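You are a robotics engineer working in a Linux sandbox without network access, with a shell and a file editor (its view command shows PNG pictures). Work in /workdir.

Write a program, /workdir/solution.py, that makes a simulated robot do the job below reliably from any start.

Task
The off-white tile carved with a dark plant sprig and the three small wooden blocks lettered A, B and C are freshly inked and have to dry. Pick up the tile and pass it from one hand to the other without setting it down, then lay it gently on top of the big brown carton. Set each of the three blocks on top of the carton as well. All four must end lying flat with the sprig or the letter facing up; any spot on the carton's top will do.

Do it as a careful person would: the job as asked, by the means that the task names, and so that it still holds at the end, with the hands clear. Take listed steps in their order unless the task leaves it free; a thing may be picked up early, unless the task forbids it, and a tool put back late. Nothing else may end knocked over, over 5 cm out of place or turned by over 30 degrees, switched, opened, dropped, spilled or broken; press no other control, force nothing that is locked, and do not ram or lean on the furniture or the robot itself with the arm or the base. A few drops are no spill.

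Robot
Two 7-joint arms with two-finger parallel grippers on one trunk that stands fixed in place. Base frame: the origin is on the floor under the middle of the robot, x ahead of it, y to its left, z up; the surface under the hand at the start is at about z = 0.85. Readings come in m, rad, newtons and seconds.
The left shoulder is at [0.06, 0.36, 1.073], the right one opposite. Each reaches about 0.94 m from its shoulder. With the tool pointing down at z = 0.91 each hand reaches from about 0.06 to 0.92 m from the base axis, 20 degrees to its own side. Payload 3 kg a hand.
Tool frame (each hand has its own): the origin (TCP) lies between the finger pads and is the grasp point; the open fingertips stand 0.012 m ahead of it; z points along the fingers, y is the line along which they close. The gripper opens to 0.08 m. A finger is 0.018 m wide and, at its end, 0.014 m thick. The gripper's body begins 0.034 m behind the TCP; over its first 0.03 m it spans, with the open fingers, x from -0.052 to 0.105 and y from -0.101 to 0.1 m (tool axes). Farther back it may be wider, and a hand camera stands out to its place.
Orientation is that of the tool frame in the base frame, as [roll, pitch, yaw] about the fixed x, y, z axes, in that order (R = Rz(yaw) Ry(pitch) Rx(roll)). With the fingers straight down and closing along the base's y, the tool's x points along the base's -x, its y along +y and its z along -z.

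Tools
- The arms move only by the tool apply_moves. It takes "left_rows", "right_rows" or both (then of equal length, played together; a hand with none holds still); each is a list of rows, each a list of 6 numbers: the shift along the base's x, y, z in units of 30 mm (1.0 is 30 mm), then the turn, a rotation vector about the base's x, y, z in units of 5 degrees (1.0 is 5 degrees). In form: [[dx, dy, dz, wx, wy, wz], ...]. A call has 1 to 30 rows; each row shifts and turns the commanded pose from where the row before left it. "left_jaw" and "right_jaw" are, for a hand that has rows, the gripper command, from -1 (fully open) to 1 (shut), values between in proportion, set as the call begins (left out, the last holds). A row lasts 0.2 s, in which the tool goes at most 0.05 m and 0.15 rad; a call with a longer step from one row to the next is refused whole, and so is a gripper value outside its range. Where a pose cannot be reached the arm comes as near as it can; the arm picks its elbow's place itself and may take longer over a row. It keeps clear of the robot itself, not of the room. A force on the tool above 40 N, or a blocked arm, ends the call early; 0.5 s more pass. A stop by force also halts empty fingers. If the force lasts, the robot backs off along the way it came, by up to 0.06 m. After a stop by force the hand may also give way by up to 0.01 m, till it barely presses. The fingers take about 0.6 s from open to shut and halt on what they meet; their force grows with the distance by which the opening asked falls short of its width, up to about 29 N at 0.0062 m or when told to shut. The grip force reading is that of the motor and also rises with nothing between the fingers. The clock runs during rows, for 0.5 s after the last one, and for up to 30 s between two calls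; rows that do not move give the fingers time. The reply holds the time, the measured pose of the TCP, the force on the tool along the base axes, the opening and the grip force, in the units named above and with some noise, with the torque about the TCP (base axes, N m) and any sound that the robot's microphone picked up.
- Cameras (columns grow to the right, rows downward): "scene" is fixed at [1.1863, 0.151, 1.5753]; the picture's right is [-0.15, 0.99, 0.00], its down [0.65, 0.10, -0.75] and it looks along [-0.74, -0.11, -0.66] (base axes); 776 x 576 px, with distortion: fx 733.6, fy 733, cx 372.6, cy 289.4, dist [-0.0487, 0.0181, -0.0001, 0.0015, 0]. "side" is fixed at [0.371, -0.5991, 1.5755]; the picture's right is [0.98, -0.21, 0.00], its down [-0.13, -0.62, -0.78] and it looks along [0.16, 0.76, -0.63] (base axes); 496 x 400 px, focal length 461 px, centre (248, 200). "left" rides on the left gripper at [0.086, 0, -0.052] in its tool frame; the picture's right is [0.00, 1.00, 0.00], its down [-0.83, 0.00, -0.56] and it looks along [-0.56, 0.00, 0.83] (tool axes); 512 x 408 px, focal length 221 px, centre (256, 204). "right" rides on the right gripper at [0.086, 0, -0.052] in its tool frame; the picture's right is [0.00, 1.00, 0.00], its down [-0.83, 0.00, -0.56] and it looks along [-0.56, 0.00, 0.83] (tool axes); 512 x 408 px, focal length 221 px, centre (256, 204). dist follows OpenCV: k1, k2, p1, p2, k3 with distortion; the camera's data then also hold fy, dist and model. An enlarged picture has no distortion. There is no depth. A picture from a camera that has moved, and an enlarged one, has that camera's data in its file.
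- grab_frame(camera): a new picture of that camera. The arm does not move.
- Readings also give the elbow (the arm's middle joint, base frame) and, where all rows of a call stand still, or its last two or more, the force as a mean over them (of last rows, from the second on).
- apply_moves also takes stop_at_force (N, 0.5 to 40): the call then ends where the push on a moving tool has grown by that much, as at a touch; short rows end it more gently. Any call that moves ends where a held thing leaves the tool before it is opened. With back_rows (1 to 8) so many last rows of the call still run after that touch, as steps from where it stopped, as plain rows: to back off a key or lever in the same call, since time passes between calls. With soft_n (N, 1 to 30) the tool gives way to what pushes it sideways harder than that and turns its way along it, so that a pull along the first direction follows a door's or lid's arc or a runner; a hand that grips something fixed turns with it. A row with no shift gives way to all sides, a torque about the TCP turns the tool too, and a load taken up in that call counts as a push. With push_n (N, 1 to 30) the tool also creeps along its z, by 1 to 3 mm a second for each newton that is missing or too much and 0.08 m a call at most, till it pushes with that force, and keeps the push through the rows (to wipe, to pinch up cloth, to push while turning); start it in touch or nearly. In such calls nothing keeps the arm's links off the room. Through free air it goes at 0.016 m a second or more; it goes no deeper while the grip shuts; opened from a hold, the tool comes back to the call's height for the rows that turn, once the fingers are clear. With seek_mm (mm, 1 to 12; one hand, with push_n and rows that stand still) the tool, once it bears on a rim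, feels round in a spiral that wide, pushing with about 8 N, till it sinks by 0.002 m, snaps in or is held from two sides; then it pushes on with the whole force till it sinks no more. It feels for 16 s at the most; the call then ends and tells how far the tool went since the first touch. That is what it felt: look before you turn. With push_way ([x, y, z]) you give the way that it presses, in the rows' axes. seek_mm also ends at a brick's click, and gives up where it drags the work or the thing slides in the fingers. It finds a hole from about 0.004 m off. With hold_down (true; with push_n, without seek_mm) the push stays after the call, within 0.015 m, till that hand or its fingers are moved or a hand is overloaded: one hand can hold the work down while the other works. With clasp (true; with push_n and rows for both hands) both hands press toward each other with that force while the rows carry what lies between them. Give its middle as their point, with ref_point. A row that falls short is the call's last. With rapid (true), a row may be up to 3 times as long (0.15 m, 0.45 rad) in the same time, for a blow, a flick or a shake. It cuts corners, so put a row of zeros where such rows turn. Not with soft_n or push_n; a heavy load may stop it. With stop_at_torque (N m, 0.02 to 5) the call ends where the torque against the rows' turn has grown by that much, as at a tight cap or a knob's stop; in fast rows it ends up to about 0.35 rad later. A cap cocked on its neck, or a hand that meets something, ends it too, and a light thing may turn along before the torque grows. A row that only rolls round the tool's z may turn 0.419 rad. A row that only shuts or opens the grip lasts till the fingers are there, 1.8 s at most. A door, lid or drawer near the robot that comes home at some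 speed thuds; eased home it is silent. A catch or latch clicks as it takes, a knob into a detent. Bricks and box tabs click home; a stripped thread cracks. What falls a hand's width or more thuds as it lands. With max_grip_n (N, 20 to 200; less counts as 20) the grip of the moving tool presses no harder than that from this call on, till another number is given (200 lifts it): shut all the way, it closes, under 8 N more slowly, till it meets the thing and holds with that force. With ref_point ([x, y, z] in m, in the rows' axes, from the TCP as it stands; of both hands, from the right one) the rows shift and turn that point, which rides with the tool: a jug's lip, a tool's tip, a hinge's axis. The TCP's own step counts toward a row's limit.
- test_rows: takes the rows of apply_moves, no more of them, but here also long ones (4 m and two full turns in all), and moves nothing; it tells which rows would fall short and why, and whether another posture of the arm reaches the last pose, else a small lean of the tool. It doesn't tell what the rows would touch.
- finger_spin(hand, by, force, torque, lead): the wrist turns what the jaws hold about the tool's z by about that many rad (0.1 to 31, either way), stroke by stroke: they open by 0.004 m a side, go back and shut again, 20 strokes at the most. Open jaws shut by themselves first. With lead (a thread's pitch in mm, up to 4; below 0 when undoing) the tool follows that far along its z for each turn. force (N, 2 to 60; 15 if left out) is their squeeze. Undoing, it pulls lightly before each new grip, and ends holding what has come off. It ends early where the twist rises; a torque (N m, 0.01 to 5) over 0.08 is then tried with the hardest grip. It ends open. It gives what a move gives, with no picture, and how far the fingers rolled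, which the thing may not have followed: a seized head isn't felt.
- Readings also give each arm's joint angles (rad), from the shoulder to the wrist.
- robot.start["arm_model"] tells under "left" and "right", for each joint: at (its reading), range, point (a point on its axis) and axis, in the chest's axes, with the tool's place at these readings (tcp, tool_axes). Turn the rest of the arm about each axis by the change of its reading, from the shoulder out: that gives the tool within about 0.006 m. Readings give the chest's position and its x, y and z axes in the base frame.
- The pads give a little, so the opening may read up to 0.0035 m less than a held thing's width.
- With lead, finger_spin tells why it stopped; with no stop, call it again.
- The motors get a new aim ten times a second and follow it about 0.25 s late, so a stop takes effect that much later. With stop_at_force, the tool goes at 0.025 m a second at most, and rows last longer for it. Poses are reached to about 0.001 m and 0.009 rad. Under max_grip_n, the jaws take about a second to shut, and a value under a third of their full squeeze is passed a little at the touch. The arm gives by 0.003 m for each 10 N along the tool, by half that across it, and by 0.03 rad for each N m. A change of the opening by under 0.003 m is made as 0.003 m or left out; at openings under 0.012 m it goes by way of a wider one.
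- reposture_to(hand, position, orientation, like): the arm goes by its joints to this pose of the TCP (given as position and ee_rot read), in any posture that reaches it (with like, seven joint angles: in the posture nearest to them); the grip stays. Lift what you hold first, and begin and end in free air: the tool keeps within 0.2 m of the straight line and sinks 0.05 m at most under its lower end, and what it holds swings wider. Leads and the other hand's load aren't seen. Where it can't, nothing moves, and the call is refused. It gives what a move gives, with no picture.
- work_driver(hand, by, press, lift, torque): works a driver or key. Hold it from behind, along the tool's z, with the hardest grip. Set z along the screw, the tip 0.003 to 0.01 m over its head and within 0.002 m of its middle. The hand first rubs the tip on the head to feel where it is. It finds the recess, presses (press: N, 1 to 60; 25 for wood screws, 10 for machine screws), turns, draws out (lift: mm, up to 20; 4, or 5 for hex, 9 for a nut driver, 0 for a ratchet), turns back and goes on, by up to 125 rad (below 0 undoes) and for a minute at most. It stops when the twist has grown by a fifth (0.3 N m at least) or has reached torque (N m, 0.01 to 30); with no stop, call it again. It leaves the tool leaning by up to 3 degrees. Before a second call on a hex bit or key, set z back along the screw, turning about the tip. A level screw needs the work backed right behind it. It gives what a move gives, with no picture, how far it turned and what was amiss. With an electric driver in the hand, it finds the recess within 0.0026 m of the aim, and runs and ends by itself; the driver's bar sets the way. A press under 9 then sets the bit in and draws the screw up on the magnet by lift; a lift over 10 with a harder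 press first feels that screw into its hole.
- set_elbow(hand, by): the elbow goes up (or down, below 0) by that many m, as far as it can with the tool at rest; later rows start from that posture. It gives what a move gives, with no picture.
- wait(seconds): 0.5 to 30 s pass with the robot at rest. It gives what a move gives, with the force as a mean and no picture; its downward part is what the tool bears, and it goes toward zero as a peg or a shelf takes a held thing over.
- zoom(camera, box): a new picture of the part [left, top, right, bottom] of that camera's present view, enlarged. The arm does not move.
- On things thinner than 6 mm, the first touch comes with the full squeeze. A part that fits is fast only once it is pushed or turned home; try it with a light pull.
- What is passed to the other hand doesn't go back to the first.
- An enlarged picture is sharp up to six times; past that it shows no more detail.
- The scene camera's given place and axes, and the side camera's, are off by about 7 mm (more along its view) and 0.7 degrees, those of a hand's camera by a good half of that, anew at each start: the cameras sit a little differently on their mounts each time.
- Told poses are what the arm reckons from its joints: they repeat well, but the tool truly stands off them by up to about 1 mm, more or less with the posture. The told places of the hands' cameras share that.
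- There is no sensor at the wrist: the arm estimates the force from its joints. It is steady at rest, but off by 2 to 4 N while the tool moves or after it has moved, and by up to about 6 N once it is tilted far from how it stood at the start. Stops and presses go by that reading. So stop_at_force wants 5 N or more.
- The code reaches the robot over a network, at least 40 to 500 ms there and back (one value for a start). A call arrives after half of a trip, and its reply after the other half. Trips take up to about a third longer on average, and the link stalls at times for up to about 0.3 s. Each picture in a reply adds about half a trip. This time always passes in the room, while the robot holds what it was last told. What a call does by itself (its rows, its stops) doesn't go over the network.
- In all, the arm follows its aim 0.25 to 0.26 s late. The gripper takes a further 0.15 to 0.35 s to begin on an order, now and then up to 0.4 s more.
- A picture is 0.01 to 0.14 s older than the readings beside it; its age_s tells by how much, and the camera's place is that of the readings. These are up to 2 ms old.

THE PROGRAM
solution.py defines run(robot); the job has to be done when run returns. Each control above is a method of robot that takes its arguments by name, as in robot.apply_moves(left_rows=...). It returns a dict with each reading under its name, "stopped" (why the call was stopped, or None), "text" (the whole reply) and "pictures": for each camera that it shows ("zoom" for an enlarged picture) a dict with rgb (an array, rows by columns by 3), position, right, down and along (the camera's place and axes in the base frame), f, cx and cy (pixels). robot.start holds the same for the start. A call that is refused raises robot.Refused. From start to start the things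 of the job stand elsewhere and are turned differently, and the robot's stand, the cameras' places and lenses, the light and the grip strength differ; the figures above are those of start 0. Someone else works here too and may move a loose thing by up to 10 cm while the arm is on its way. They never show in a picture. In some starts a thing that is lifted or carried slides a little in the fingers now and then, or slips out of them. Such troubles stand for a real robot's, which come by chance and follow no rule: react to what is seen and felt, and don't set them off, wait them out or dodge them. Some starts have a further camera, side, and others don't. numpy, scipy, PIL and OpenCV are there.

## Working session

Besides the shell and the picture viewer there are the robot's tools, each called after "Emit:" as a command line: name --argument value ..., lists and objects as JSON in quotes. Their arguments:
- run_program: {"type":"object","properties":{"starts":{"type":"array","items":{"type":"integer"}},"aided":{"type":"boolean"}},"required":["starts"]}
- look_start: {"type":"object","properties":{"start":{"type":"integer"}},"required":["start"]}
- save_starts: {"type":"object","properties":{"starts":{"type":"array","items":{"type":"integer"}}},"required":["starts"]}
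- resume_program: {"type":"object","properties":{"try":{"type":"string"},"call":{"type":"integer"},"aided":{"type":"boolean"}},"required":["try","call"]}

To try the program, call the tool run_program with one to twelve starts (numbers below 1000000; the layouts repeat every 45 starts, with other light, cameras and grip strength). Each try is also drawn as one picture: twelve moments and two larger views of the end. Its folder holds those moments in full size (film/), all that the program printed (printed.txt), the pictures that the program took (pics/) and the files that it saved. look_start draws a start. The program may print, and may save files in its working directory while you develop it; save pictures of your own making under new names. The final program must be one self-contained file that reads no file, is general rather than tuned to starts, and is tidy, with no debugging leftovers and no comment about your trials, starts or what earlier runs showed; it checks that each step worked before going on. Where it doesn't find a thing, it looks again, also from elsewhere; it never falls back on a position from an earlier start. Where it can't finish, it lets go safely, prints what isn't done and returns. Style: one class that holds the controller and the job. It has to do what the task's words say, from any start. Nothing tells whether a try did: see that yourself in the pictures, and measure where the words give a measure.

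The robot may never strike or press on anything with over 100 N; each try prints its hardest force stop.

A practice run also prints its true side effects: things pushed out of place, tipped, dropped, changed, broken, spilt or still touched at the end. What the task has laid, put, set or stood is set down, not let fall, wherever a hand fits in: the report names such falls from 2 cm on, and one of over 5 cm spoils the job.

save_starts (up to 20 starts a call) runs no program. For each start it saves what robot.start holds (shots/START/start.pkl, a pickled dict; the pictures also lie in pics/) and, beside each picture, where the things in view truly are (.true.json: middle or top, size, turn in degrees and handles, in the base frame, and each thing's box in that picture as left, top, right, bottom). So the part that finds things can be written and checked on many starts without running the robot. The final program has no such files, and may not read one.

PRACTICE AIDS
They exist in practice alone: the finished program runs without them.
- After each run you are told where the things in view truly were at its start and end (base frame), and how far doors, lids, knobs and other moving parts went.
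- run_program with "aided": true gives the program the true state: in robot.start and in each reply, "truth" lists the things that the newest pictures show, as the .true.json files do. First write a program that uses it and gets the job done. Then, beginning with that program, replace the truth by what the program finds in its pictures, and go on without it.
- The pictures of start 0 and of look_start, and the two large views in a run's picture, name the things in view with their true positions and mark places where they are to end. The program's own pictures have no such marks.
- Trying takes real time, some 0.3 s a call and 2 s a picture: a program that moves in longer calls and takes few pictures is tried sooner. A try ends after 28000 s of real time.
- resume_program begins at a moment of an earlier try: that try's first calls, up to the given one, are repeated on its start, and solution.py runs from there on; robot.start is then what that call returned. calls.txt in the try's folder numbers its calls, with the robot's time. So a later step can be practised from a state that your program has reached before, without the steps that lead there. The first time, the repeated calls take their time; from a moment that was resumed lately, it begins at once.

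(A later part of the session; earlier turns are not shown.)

```bash
cd /workdir/dev; sed -n 1,560p job.py
```

```text
"""Pass the inked tile from hand to hand, then set it and three type blocks on the carton.

The tile is wider than the jaws open, so it is first slid partly over the table's edge, where the
right hand can pinch its blank rim. The left hand takes it from there and lays it on the carton's
edge, and a push brings all of it onto the top. The blocks are gripped by their sides; one that
has fallen over is set down at another lean of the hand until its letter is up again.

Everything is found with the hands' cameras, and looked at once more just before it is touched.
Every move is first tried on a model of the arms. After any trouble the table is surveyed afresh.

Poses are 4 x 4 matrices in the base frame, mostly in batches. Angles are in degrees.
"""
from collections import namedtuple

import cv2
import numpy as np
from numpy.linalg import inv, norm
from scipy.optimize import minimize
from scipy.spatial.distance import cdist
from scipy.spatial.transform import Rotation

Box = namedtuple("Box", "pose size")
View = namedtuple("View", "rgb pose focal centre")
Plan = namedtuple("Plan", "cost choice posture route steps joints")
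Grasp = namedtuple("Grasp", "hand name plan opening hold")
Push = namedtuple("Push", "cost hand plan opening")

OTHER = {"left": "right", "right": "left"}
BLANK = (np.nan,) * 3
BLOCKS = ("A", "B", "C")
ITEMS = ("tile", *BLOCKS)
SIZES = {"table": np.array([0.66, 0.6, 0.85]), "carton": np.array([0.24, 0.28, 0.2]),
         "book": np.array([0.15, 0.21, 0.018]), "tile": np.array([0.09, 0.12, 0.012]),
         **dict.fromkeys(BLOCKS, np.array([0.034, 0.05, 0.023]))}
TABLE_TOP = SIZES["table"][2]
CARTON_TOP = TABLE_TOP + SIZES["carton"][2]
# The middles of the areas in which the table and the carton are looked for.
AHEAD = np.array([0.65, 0, TABLE_TOP])
CARTON_SIDE = np.array([0.72, -0.15, CARTON_TOP])

# The prints as pen strokes, in mm from the middle of the face: width, then x, y of each point.
PRINTS = {
    "tile": [(0.8, -32.5, -43.4, 32.5, -43.4, 32.5, 43.4, -32.5, 43.4, -32.5, -43.4),
             (2, 1, -39, 1, -25), (14, 1.3, -20, 0, -8), (4, -1, -5, -1.3, 32),
             (4, -3, -8, -15.5, 19), (4, 3, -8, 19, 19)],
    "A": [(6, -0.6, 11, -8, -10.5), (2.6, 2.4, 12.5, 11.9, -12.3), (2.2, -3, -3.6, 8, -3.6),
          (1.8, -13.3, -12.5, -3, -12.5), (1.8, 7.3, -12.5, 13.8, -12.5)],
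    "B": [(6.8, 7.2, 11.3, 7.2, -10.8), (2, 13.3, 13.7, -4, 13.7), (2, 13.3, -13.1, -5, -13.1),
          (2, 4, 1.1, -5, 1.1), (6.6, -6.3, 10.5, -7.6, 8, -6.3, 5.3),
          (6.8, -8, -2.6, -9.9, -6, -8, -9.8)],
    "C": [(6.6, 7.6, 8, 9.9, 2.5, 9.9, -2.5, 7.6, -7.6),
          (2.2, -10.1, 7, -10.1, 11.7, -2, 13.1, 4, 12.3, 8, 9),
          (2.2, -10.3, -6, -9.8, -11.3, -2, -12.6, 4, -11.8, 8, -8.5)],
}
# The mix of red, green and blue in which a print shows best; on the wood it cancels white glare.
CONTRAST = {"tile": (1, 1, 0), **dict.fromkeys(BLOCKS, (2, 0, -1.75))}
# How well a picture has to match, at the least: a print, a small thing's outline, the carton.
LIKENESS = {"tile": 0.78, **dict.fromkeys(BLOCKS, 0.87)}
OUTLINE_FIT = 0.5
CARTON_FIT = 0.55

# Tool orientations: fingers down, and fingers ahead with one jaw above the other.
DOWN = np.diag([-1.0, 1, -1, 1])
LEVEL = np.array([[0.0, 0, 1, 0], [-1, 0, 0, 0], [0, -1, 0, 0], [0, 0, 0, 1]])
LENS = (0.086, 0, -0.052)
# Where the lens goes for an overview (x, y, z, yaw, tilt); the last place is the hand's rest.
LOOKOUTS = {"right": [(0.50, -0.24, 1.42, 0, 10), (0.36, -0.34, 1.42, 15, 0)],
            "left": [(0.55, 0.17, 1.27, 0, 25), (0.40, 0.21, 1.30, 0, 20), (0.28, 0.38, 1.40, 0, 10)]}

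# The hand and one shut finger as balls in the tool frame: x, y, z, radius.
PALM = np.array([(0, y, z, 0.03) for y in (-0.074, -0.037, 0, 0.037, 0.074) for z in (-0.062, -0.08)]
                + [(-0.03, 0, -0.058, 0.026), (0.082, 0, -0.057, 0.028), (0.045, 0, -0.075, 0.02),
                   (0, 0, -0.12, 0.048), (-0.045, 0, -0.125, 0.04), (0, 0, -0.17, 0.048),
                   (0, 0, -0.235, 0.052)])
FINGER = np.array([(-0.003, 0.007, 0.004, 0.008), (0.003, 0.007, 0.004, 0.008),
                   (0, 0.011, -0.011, 0.011), (0, 0.014, -0.028, 0.013)])
TIPS = ((-0.009, 0, 0.012), (0.009, 0, 0.012))
# For each joint, in radians: how widely other postures are tried, and the most it turns in one stage.
SCATTER = np.array([0.8, 0.5, 0.8, 0.4, 1.2, 0.5, 1.2])
STAGE = np.array([0.6, 0.6, 0.6, 0.6, 0.9, 0.9, 2.0])

WIDE_OPEN = 0.08
PINCH_OPENING = 0.044
LEEWAY = 0.022  # how much wider than a block the jaws open
HOVER = 0.08    # the height of the last look before a touch
INLAND = 0.12   # how far from the table's edges a block is best handled
LEANS = np.array([0, 15, -15, 30, -25, 40, -35, 50])  # of the hand on a block
# Ways to hold a pushing hand: its turn, how far it leans back from the tile, and the cost.
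PUSH_STYLES = np.array([(180, 0, 0), (180, 20, 1.5), (180, 45, 3), (180, 65, 1.5),
                        (0, -20, 4), (0, 0, 0.5), (0, 20, 2), (0, 40, 3.5)])
PATIENCE = 16   # the number of troubles at which the job is given up


# ---------------------------------------------------------------- geometry

def frame(x=0, y=0, z=0, yaw=0, pitch=0):
    """Poses from shifts and angles; the arguments broadcast."""
    x, y, z, yaw, pitch = np.broadcast_arrays(x, y, z, yaw, pitch)
    turns = Rotation.from_euler("ZY", np.c_[yaw.ravel(), pitch.ravel()], degrees=True)
    poses = np.tile(np.eye(4), x.shape + (1, 1))
    poses[..., :3, :3] = turns.as_matrix().reshape(x.shape + (3, 3))
    poses[..., :3, 3] = np.stack([x, y, z], -1)
    return poses


def choices(*values):
    """Every combination of the values, as one flat array for each argument."""
    return [grid.ravel() for grid in np.meshgrid(*values, indexing="ij")]


def sequence(*poses):
    """Batches of poses joined into a batch of paths."""
    return np.stack(np.broadcast_arrays(*poses), -3)


def place(poses):
    return poses[..., :3, 3]


def heading(poses):
    return np.degrees(np.arctan2(poses[..., 1, 0], poses[..., 0, 0]))


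def apply(poses, points):
    return np.asarray(points) @ poses[..., :3, :3].swapaxes(-1, -2) + place(poses)[..., None, :]


def turn_between(start, goal):
    turns = goal[..., :3, :3] @ start[..., :3, :3].swapaxes(-1, -2)
    return Rotation.from_matrix(turns.reshape(-1, 3, 3)).as_rotvec().reshape(turns.shape[:-1])


def span(start, goal, lever=0.3):
    """The length of a move, in which a turn counts as the arc of a lever."""
    return np.maximum(norm(place(goal) - place(start), axis=-1),
                      lever * norm(turn_between(start, goal), axis=-1))


def between(start, goal, count):
    """Evenly spaced poses on the way from one batch of poses to another, ending at the goal."""
    turn = turn_between(start, goal)
    for share in np.arange(1, count + 1) / count:
        poses = start + share * (goal - start)
        poses[:, :3, :3] = Rotation.from_rotvec(share * turn).as_matrix() @ start[:, :3, :3]
        yield poses


def top(box):
    return box.pose @ frame(z=box.size[2] / 2)


def foot(box):
    """The point on which an upright box stands."""
    return place(box.pose) - [0, 0, box.size[2] / 2]


def face_turns():
    """The turns of a box that bring each of its six faces to the top."""
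    return frame(yaw=[0, 0, 0, 0, 90, 90], pitch=[0, 90, 180, -90, 90, -90])


def upright(box):
    """The same box, with its axes renamed so that z is the one that points up."""
    turn = max(face_turns(), key=lambda turn: (box.pose @ turn)[2, 2])
    return Box(box.pose @ turn, np.abs(box.size @ turn[:3, :3]))


def faces_up(box):
    return box.pose[2, 2] > 0.9


def gap(points, box, axes=3):
    """Distance of points from a box, negative inside it; with two axes, as seen from above."""
    beyond = (np.abs((points - place(box.pose)) @ box.pose[:3, :3]) - box.size / 2)[..., :axes]
    return norm(np.maximum(beyond, 0), axis=-1) + np.minimum(beyond.max(-1), 0)


def hidden(points, eyes, box):
    """Whether a box stands between points and the eyes that look at them."""
    start, end = (np.subtract(p, place(box.pose)) @ box.pose[:3, :3] for p in (points, eyes))
    shares = np.array([(side * box.size / 2 - start) / (end - start + 1e-9) for side in (1, -1)])
    return shares.min(0).max(-1).clip(0, 1) < shares.max(0).min(-1).clip(0, 1)


def rim(size, spacing, inset=0.0):
    """Frames along the edges of a box's top, in the box's frame, with x pointing inward."""
    sides = []
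    for side in range(4):
        depth, half = size[side % 2] / 2, size[1 - side % 2] / 2 - inset
        along = np.linspace(-half, half, round(2 * half / spacing) + 1)
        sides.append(frame(yaw=90 * side) @ frame(-depth, along, size[2] / 2))
    return np.concatenate(sides)


def hull(size, spacing=0.03):
    """Points along the upper and lower edges of a box, in its frame."""
    points = place(rim(size, spacing))
    return np.vstack([points, -points])


def footprint_gaps(poses, size, boxes):
    """How far a thing at each of the poses is from each of the boxes, as seen from above."""
    points = apply(poses, np.vstack([place(rim(size, 0.025)), np.zeros(3)]))
    corners = [apply(inv(poses) @ box.pose, place(rim(box.size, np.inf))) for box in boxes]
    return np.minimum(np.stack([gap(points, box, 2).min(-1) for box in boxes], -1),
                      gap(np.stack(corners, -3), Box(np.eye(4), size), 2).min(-1))


def spots_on(box, spacing, inset):
    """A grid of x and y on a box's top, in the box's frame."""
    return choices(*(np.linspace(-half, half, round(2 * half / spacing) + 1)
                     for half in box.size[:2] / 2 - inset))


def pinches(tiles, ways, skews=0):
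    """Level tool poses at the rim of each tile, aimed at its middle along some ways, or skew to that."""
    to_rim = 1 / np.abs(frame(yaw=ways)[:, :2, 0] / SIZES["tile"][:2] * 2).max(1)
    inward = frame(-np.minimum(to_rim - 0.009, 0.056), yaw=skews)
    return tiles[..., None, :, :] @ frame(yaw=ways) @ inward @ LEVEL


def settings(hold, size):
    """For each lean, the tool pose that sets a held block on the origin, how far the block then
    has to tip to lie flat, and whether its print will face up (1), aside (0) or down (-1)."""
    tools = frame(pitch=LEANS) @ DOWN
    blocks = tools @ hold
    rises = blocks[:, 2, :3]
    tools = frame(z=np.abs(rises) @ size / 2) @ frame(*-place(blocks).T) @ tools
    return tools, np.degrees(np.arccos(np.abs(rises).max(1).clip(0, 1))), np.rint(rises[:, 2])


def setting_costs(hold, size):
    _, tipping, facing = settings(hold, size)
    return np.where(tipping < 17, 0.1 * tipping + 3 * (1 - facing), np.inf)


def pushers(tiles, goals):
    """Tool poses in the tile's frame, and openings, for two fingers to push tiles to their goals.

    The fingers bear on one side if the way is nearly square to it, or else astride a corner.
    """
    half, ways = SIZES["tile"][:2] / 2, place(inv(tiles) @ goals)[:, :2]
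    signs = np.sign(ways) * (np.abs(ways) > 0.22 * norm(ways, axis=1, keepdims=True))
    astride = signs.all(1)
    middles = -signs * half / (1 + astride[:, None])
    yaw = np.degrees(np.arctan2(signs[:, 1] * half[0], signs[:, 0] * half[1]))
    return frame(*middles.T, 0.0105, yaw) @ frame(-0.009), np.where(astride, norm(half), PINCH_OPENING)


def cheapest(plans):
    return min(plans, key=lambda plan: plan.cost)


def with_lens_at(x, y, z, yaw, tilt):
    return frame(x, y, z, yaw, tilt) @ DOWN @ inv(frame(*LENS))


def home(hand):
    return with_lens_at(*LOOKOUTS[hand][-1])


# ---------------------------------------------------------------- arm model

def chain(model, joints):
    """Tool poses, and a point on each joint's axis with that axis, for a batch of joint angles."""
    turns = ((joints - model["at"])[..., None] * model["axis"]).reshape(-1, 3)
    turns = Rotation.from_rotvec(turns).as_matrix().reshape(-1, 7, 3, 3)
    turn, shift, points, axes = np.tile(np.eye(3), (len(joints), 1, 1)), 0, [], []
    for i, (point, axis) in enumerate(zip(model["point"], model["axis"])):
        points.append(turn @ point + shift)
        axes.append(turn @ axis)
        turn = turn @ turns[:, i]
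        shift = points[-1] - turn @ point
    tool = np.tile(np.eye(4), (len(joints), 1, 1))
    tool[:, :3, :3], tool[:, :3, 3] = turn @ model["tool_axes"].T, turn @ model["tcp"] + shift
    return tool, np.stack(points, 1), np.stack(axes, 1)


def solve(model, joints, goals):
    """The least change of the joints that brings the tool to goals close by."""
    for _ in range(4):
        tool, points, axes = chain(model, joints)
        twist = np.cross(tool[:, :3, :3], goals[:, :3, :3], axis=1).sum(2) / 2
        error = np.c_[place(goals) - place(tool), 0.3 * twist]
        effect = np.concatenate([np.cross(axes, place(tool)[:, None] - points), 0.3 * axes], 2)
        pull = np.linalg.solve(effect.swapaxes(1, 2) @ effect + 1e-4 * np.eye(6), error[..., None])
        joints = np.clip(joints + (effect @ pull)[..., 0], *model["range"].T)
    return joints, norm(error, axis=1)


def postures_at(model, seeds, tools):
    """Joint angles for tool poses, each found by starting from a seed, and their errors."""
    for poses in between(chain(model, seeds)[0], tools, 12):
        seeds, error = solve(model, seeds, poses)
    return seeds, error


def slack_of(model, joints):
    """How far the joints are from the ends of their ranges, and the elbow from stretching."""
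    return np.minimum(np.abs(joints[..., None] - model["range"]).min((1, 2)), joints[:, 3] - 0.47)


def outstretch(model, tools):
    """The way from the shoulder to the wrist."""
    return apply(tools, [[0, 0, -0.21]])[..., 0, :] - model["point"][1]


def stretch(model, tools):
    """The least share of its length that the arm needs for tool poses."""
    arm = outstretch(model, tools)
    along = (arm * tools[..., :3, 2]).sum(-1)
    return np.hypot(np.sqrt((arm ** 2).sum(-1) - along ** 2) - 0.088, along) / 0.72


def aloft(model, tools):
    """The tool poses raised above the carton's top, and drawn in as far as that height demands."""
    height = CARTON_TOP + 0.08 + 0.05 * np.abs(tools[:, 2, 1])
    tools = frame(z=np.maximum(height - place(tools)[:, 2], 0)) @ tools
    arm = outstretch(model, tools)
    allowed = np.sqrt(np.maximum(0.74 ** 2 - arm[:, 2] ** 2, 0.1))
    return frame(*arm[:, :2].T * np.minimum(allowed / norm(arm[:, :2], axis=1) - 1, 0)) @ tools


def arm_balls(model, joints, opening, cargo=np.zeros((0, 3))):
    """Centres and radii of balls that cover the arm, from the shoulder to the fingers and their cargo."""
    tool, points, axes = chain(model, joints)
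    shoulder, elbow, wrist = points[:, 1], points[:, 3], points[:, 4]
    fore = axes[:, 4] * np.sign(((wrist - elbow) * axes[:, 4]).sum(1))[:, None]
    arm = [(shoulder + 0.055 * axes[:, 1], 0.07), (shoulder - 0.055 * axes[:, 1], 0.07),
           (shoulder + 0.75 * (points[:, 2] - shoulder), 0.065), (elbow + 0.055 * axes[:, 3], 0.065),
           (elbow - 0.055 * axes[:, 3], 0.065), (wrist - 0.31 * fore, 0.062),
           (wrist - 0.23 * fore, 0.06), (wrist - 0.15 * fore + 0.05 * axes[:, 5], 0.05),
           (wrist - 0.075 * fore + 0.08 * axes[:, 5], 0.045), (wrist + 0.07 * axes[:, 5], 0.06),
           (wrist, 0.058)]
    finger = FINGER[:, :3] + np.reshape(opening, (-1, 1, 1)) * [0, 0.5, 0]
    centres = [np.stack([centre for centre, _ in arm], 1), apply(tool, PALM[:, :3]),
               apply(tool, finger), apply(tool, finger * [1, -1, 1]), apply(tool, cargo)]
    radii = [[radius for _, radius in arm], PALM[:, 3], FINGER[:, 3], FINGER[:, 3], np.zeros(len(cargo))]
    return np.concatenate(centres, 1), np.concatenate(radii)


# ---------------------------------------------------------------- vision

def pixels(view, points):
    local = (points - place(view.pose)) @ view.pose[:3, :3]
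    return view.focal * local[..., :2] / np.maximum(local[..., 2:], 1e-3) + view.centre


def shades(view, at):
    """The colours at a grid of pixel places; NaN where the view has none."""
    return cv2.remap(view.rgb, at.astype(np.float32), None, cv2.INTER_LINEAR, borderValue=BLANK)


def sample(view, points):
    return shades(view, pixels(view, points))


def lattice(middle, reach, step):
    """A level square grid of points, with x along its columns and y along its rows."""
    ticks = np.arange(-round(reach / step), round(reach / step) + 1) * step
    x, y = np.meshgrid(ticks, ticks)
    return middle + np.stack([x, y, 0 * x], -1)


def colour(rgb):
    return np.log(rgb + 12)


def warmth(rgb):
    return colour(rgb[..., :1]) - colour(rgb[..., 2:])


def redness(rgb):
    return colour(rgb[..., :1]) - colour(rgb[..., 1:2])


def best_of(finds):
    return max(finds, key=lambda find: find[-1])


def peaks(scores, grid, yaws, size, count):
    """Boxes with their tops at the best places in a grid, which has a score for each yaw, and the scores."""
    best = scores.max(0)
    for _ in range(count):
        row, column = np.unravel_index(best.argmax(), best.shape)
        pose = frame(*grid[row, column], yaws[scores[:, row, column].argmax()])
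        yield Box(pose @ frame(z=-size[2] / 2), size), best[row, column]
        best[norm(grid - place(pose), axis=-1) < min(size[1] / 3, 0.05)] = -np.inf


def polish(misfit, box, stride):
    """The box, shifted and turned a little to where it fits best, and its misfit there."""
    def moved(by):
        return Box(box.pose @ frame(by[0], by[1], yaw=np.degrees(2 * by[2] / box.size[0])), box.size)

    options = dict(initial_simplex=np.eye(4, 3, -1) * stride, xatol=1e-4, fatol=1e-3)
    best = minimize(lambda by: misfit(moved(by)), np.zeros(3), method="Nelder-Mead", options=options)
    return moved(best.x), best.fun


def find_mount(view, tool, opening):
    """How far a hand's camera sits off its told place, from the seams of the finger pads."""
    run = np.linspace(0.002, 0.013, 8)[:, None]
    seam = np.vstack([run * [0, 0, 1], run * [-1, 0, 0]]) + [0.008, 0.01 + opening / 2, -0.0047]
    to_white = np.repeat([[0, 0.0007, 0], [0, 0, -0.001]], len(run), 0)
    points = np.vstack([(seam + way * to_white) * [1, side, 1] for way in (1, -1) for side in (1, -1)])
    offset = np.zeros(3)
    for step in (0.001, 0.0002):
        trials = offset + np.stack(choices(*[np.arange(-14, 15) * step] * 3), 1)
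        white, pad = np.split(colour(sample(view, apply(tool, points - trials[:, None])))[..., 2], 2, 1)
        offset = trials[np.nanargmax(np.tanh(white - pad).mean(1))]
    return offset


def drawing(name, step, blur):
    """The face of an item as a square picture, 1 where it is blank and 0 where it is inked."""
    side, fine = 2 * round(SIZES[name][1] / 2 / step) + 1, 9
    scale = fine * 0.001 / step
    canvas = np.ones((side * fine, side * fine), np.float32)
    for width, *stroke in PRINTS[name]:
        points = np.rint(np.reshape(stroke, (-1, 2)) * scale + side * fine // 2).astype(np.int32)
        cv2.polylines(canvas, [points], False, 0, max(1, round(width * scale) - 1))
    canvas = cv2.resize(canvas, (side, side), interpolation=cv2.INTER_AREA)
    return cv2.GaussianBlur(canvas, (0, 0), blur / step)


def softened(view, point, blur):
    """The view blurred by at least so many metres around a point, and the blur that it then has."""
    pixel = norm(point - place(view.pose)) / view.focal
    if blur < 0.9 * pixel:
        return view, 0.8 * pixel
    rgb = cv2.GaussianBlur(view.rgb, (0, 0), np.sqrt((blur / pixel) ** 2 - 0.8 ** 2))
    return view._replace(rgb=rgb), blur


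def fit_print(view, name, guess, expected=False):
    """The item close to a guess, and how like its print the view is there.

    Where the item is expected, glare across its face is allowed for and less of it has to show.
    """
    glare, enough = (2, 0.45 if name == "tile" else 0.55) if expected else (0, 0.7)
    step = guess.size[0] / 36
    view, blur = softened(view, place(guess.pose), 0.85 * step)
    face = drawing(name, step, blur)
    grid = lattice(0, len(face) // 2 * step, step)
    inside = np.all(np.abs(grid[..., :2]) < guess.size[:2] / 2 - max(0.002, 2 * blur), -1)
    points = grid[inside] + [0, 0, guess.size[2] / 2]
    x, y, _ = points.T / step
    trends = np.transpose([x ** i * y ** j for i in range(glare + 1) for j in range(glare + 1 - i)])

    def misfit(box):
        shade = sample(view, apply(box.pose, points)[None])[0] @ CONTRAST[name]
        seen = np.isfinite(shade)
        if seen.mean() < enough:
            return 0.0
        basis, both = trends[seen], np.c_[shade, face[inside]][seen]
        spread = np.cov((both - basis @ np.linalg.solve(basis.T @ basis, basis.T @ both)).T)
        return -spread[0, 1] / np.sqrt((spread[0, 0] + 20) * spread[1, 1])

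    box, unlikeness = polish(misfit, guess, 2 * step)
    return box, -unlikeness


def find_print(view, name, middle, reach, expected=False):
    """The item whose print faces up around middle and at its height, and the likeness."""
    size = SIZES[name]
    step = 0.004 if name == "tile" else 0.002
    grid = lattice(middle, reach + size[1] / 2, step)
    shade = sample(softened(view, middle, step / 2)[0], grid) @ CONTRAST[name]
    if np.isnan(shade).all():
        return None, 0.0
    shade = np.nan_to_num(shade - np.nanmedian(shade))
    face = drawing(name, step, 0.7 * step)
    half = len(face) // 2
    disc = (norm(lattice(0, half, 1), axis=2) <= size[0] / 2 / step - 0.3).astype(np.float32)
    variance = cv2.filter2D(shade ** 2, -1, disc) - cv2.filter2D(shade, -1, disc) ** 2 / disc.sum()
    yaws, matches = np.arange(0.0, 360, 12), []
    for yaw in yaws:
        kernel = cv2.warpAffine(face, cv2.getRotationMatrix2D((half, half), -yaw, 1), face.shape)
        kernel = (kernel - kernel[disc > 0].mean()) * disc
        matches.append(cv2.filter2D(shade, -1, kernel / norm(kernel)))
    scores = matches / np.sqrt(np.maximum(variance, 0) + 60 * disc.sum())
    return best_of(fit_print(view, name, guess, expected) for guess, _ in peaks(scores, grid, yaws, size, 3))


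def outline_fits(views, poses, size, screen, blur):
    """How well a box's edges, at each of the poses, lie on edges in the views; a screen may hide some."""
    edges = np.array([np.roll((0, a, b), axis) for axis in range(3) for a in (-1, 1) for b in (-1, 1)])
    points = (edges + (edges == 0) * np.linspace(-0.7, 0.7, 5)[:, None, None]) * size / 2
    world, into_box = apply(poses, points.reshape(-1, 3)).reshape(-1, *points.shape), inv(poses)
    total, weight = 0, 20
    for view in views:
        eye, at = place(view.pose), pixels(view, world)
        run = at[:, -1] - at[:, 0]
        length = norm(run, axis=-1)
        width = np.maximum(blur * view.focal / norm(place(poses) - eye, axis=1), 1)
        across = run[..., ::-1] * [1, -1] * (width[:, None] / (length + 1e-6))[..., None]
        one, other = (shades(view, (at + side * across[:, None]).reshape(len(poses), -1, 2))
                      for side in (1, -1))
        steps = (colour(one) - colour(other)).reshape(world.shape)
        fits = (steps.mean(1) ** 2).sum(-1) / ((steps ** 2).sum(-1).mean(1) + 0.12 ** 2)
        length *= (apply(into_box, [eye]) * edges > size / 2).any(-1) & np.isfinite(fits)
        if screen:
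            length *= ~hidden(world[:, 2], eye, screen)
        total, weight = total + (np.nan_to_num(fits) * length).sum(1), weight + length.sum(1)
    return total / weight


def find_outline(views, size, spots, screen, yaws):
    """The box that fits the views' edges best while it stands on one of the spots, and how well."""
    trials = frame(*(spots + [0, 0, size[2] / 2]).T, np.reshape(yaws, (-1, 1))).reshape(-1, 4, 4)
    signs = np.array([-1, 0, 1])
    nudges = frame(*choices(0.001 * signs, 0.001 * signs, 0, 0.15 * signs / size.max()))
    for blur, keep in ((0.003, 150), (0.0015, 20), (0.001, 1)):
        parts = np.array_split(trials, len(trials) // 3000 + 1)
        fits = np.concatenate([outline_fits(views, poses, size, screen, blur) for poses in parts])
        best = trials[np.argsort(-fits)[:keep]]
        trials = (best[:, None] @ nudges).reshape(-1, 4, 4)
    box, misfit = polish(lambda trial: -outline_fits(views, trial.pose[None], size, screen, 0)[0],
                         Box(best[0], size), 0.001)
    return box, -misfit


def find_plain(views, name, spots, screen):
    """An item's shape, lying on any face on one of the spots, and how well it fits the views."""
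    turns, stride = ([0], 6) if name == "tile" else ([0, 1, 4], 12)
    sizes = [np.abs(SIZES[name] @ turn[:3, :3]) for turn in face_turns()[turns]]
    return best_of(find_outline(views, size, spots, screen, np.arange(0, 180, stride)) for size in sizes)


def ruddy(views, spots, screen):
    """Which spots look warmer in colour than most, as the blocks' wood does on the table."""
    warm = np.array([warmth(sample(view, spots[None]))[0, :, 0] for view in views])
    warm[np.array([hidden(spots + [0, 0, 0.002], place(view.pose), screen) for view in views])] = np.nan
    return np.ma.median(np.ma.masked_invalid(warm - np.nanmedian(warm)), 0).filled(0) > 0.08


def ways_to_lie(shape, name):
    """The poses of an item that give it a shape, with its print not facing up."""
    poses = (shape.pose @ frame(yaw=[0, 90, 180, -90])[:, None] @ inv(face_turns()[1:])).reshape(-1, 4, 4)
    return [Box(pose, SIZES[name]) for pose in poses
            if np.allclose(np.abs(shape.pose[:3, :3].T @ pose[:3, :3]) @ SIZES[name], shape.size)]


def steepness(view, face):
    """The sine of the angle at which a view looks onto a face."""
    sight = place(inv(face) @ view.pose)
    return sight[2] / norm(sight)


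def letter_evidence(views, name, box):
    """How much the views speak for (positive) or against an item's print being where a box has it."""
    facing = [view for view in views if steepness(view, top(box)) > 0.3]
    return max((fit_print(view, name, box, expected=True)[1] - 0.7 for view in facing), default=0.0)


def unprinted(view):
    """The view without its thin dark marks, which would pass for edges."""
    rgb = cv2.morphologyEx(np.nan_to_num(view.rgb), cv2.MORPH_CLOSE, np.ones((9, 9)))
    return view._replace(rgb=rgb + 0 * view.rgb)
```

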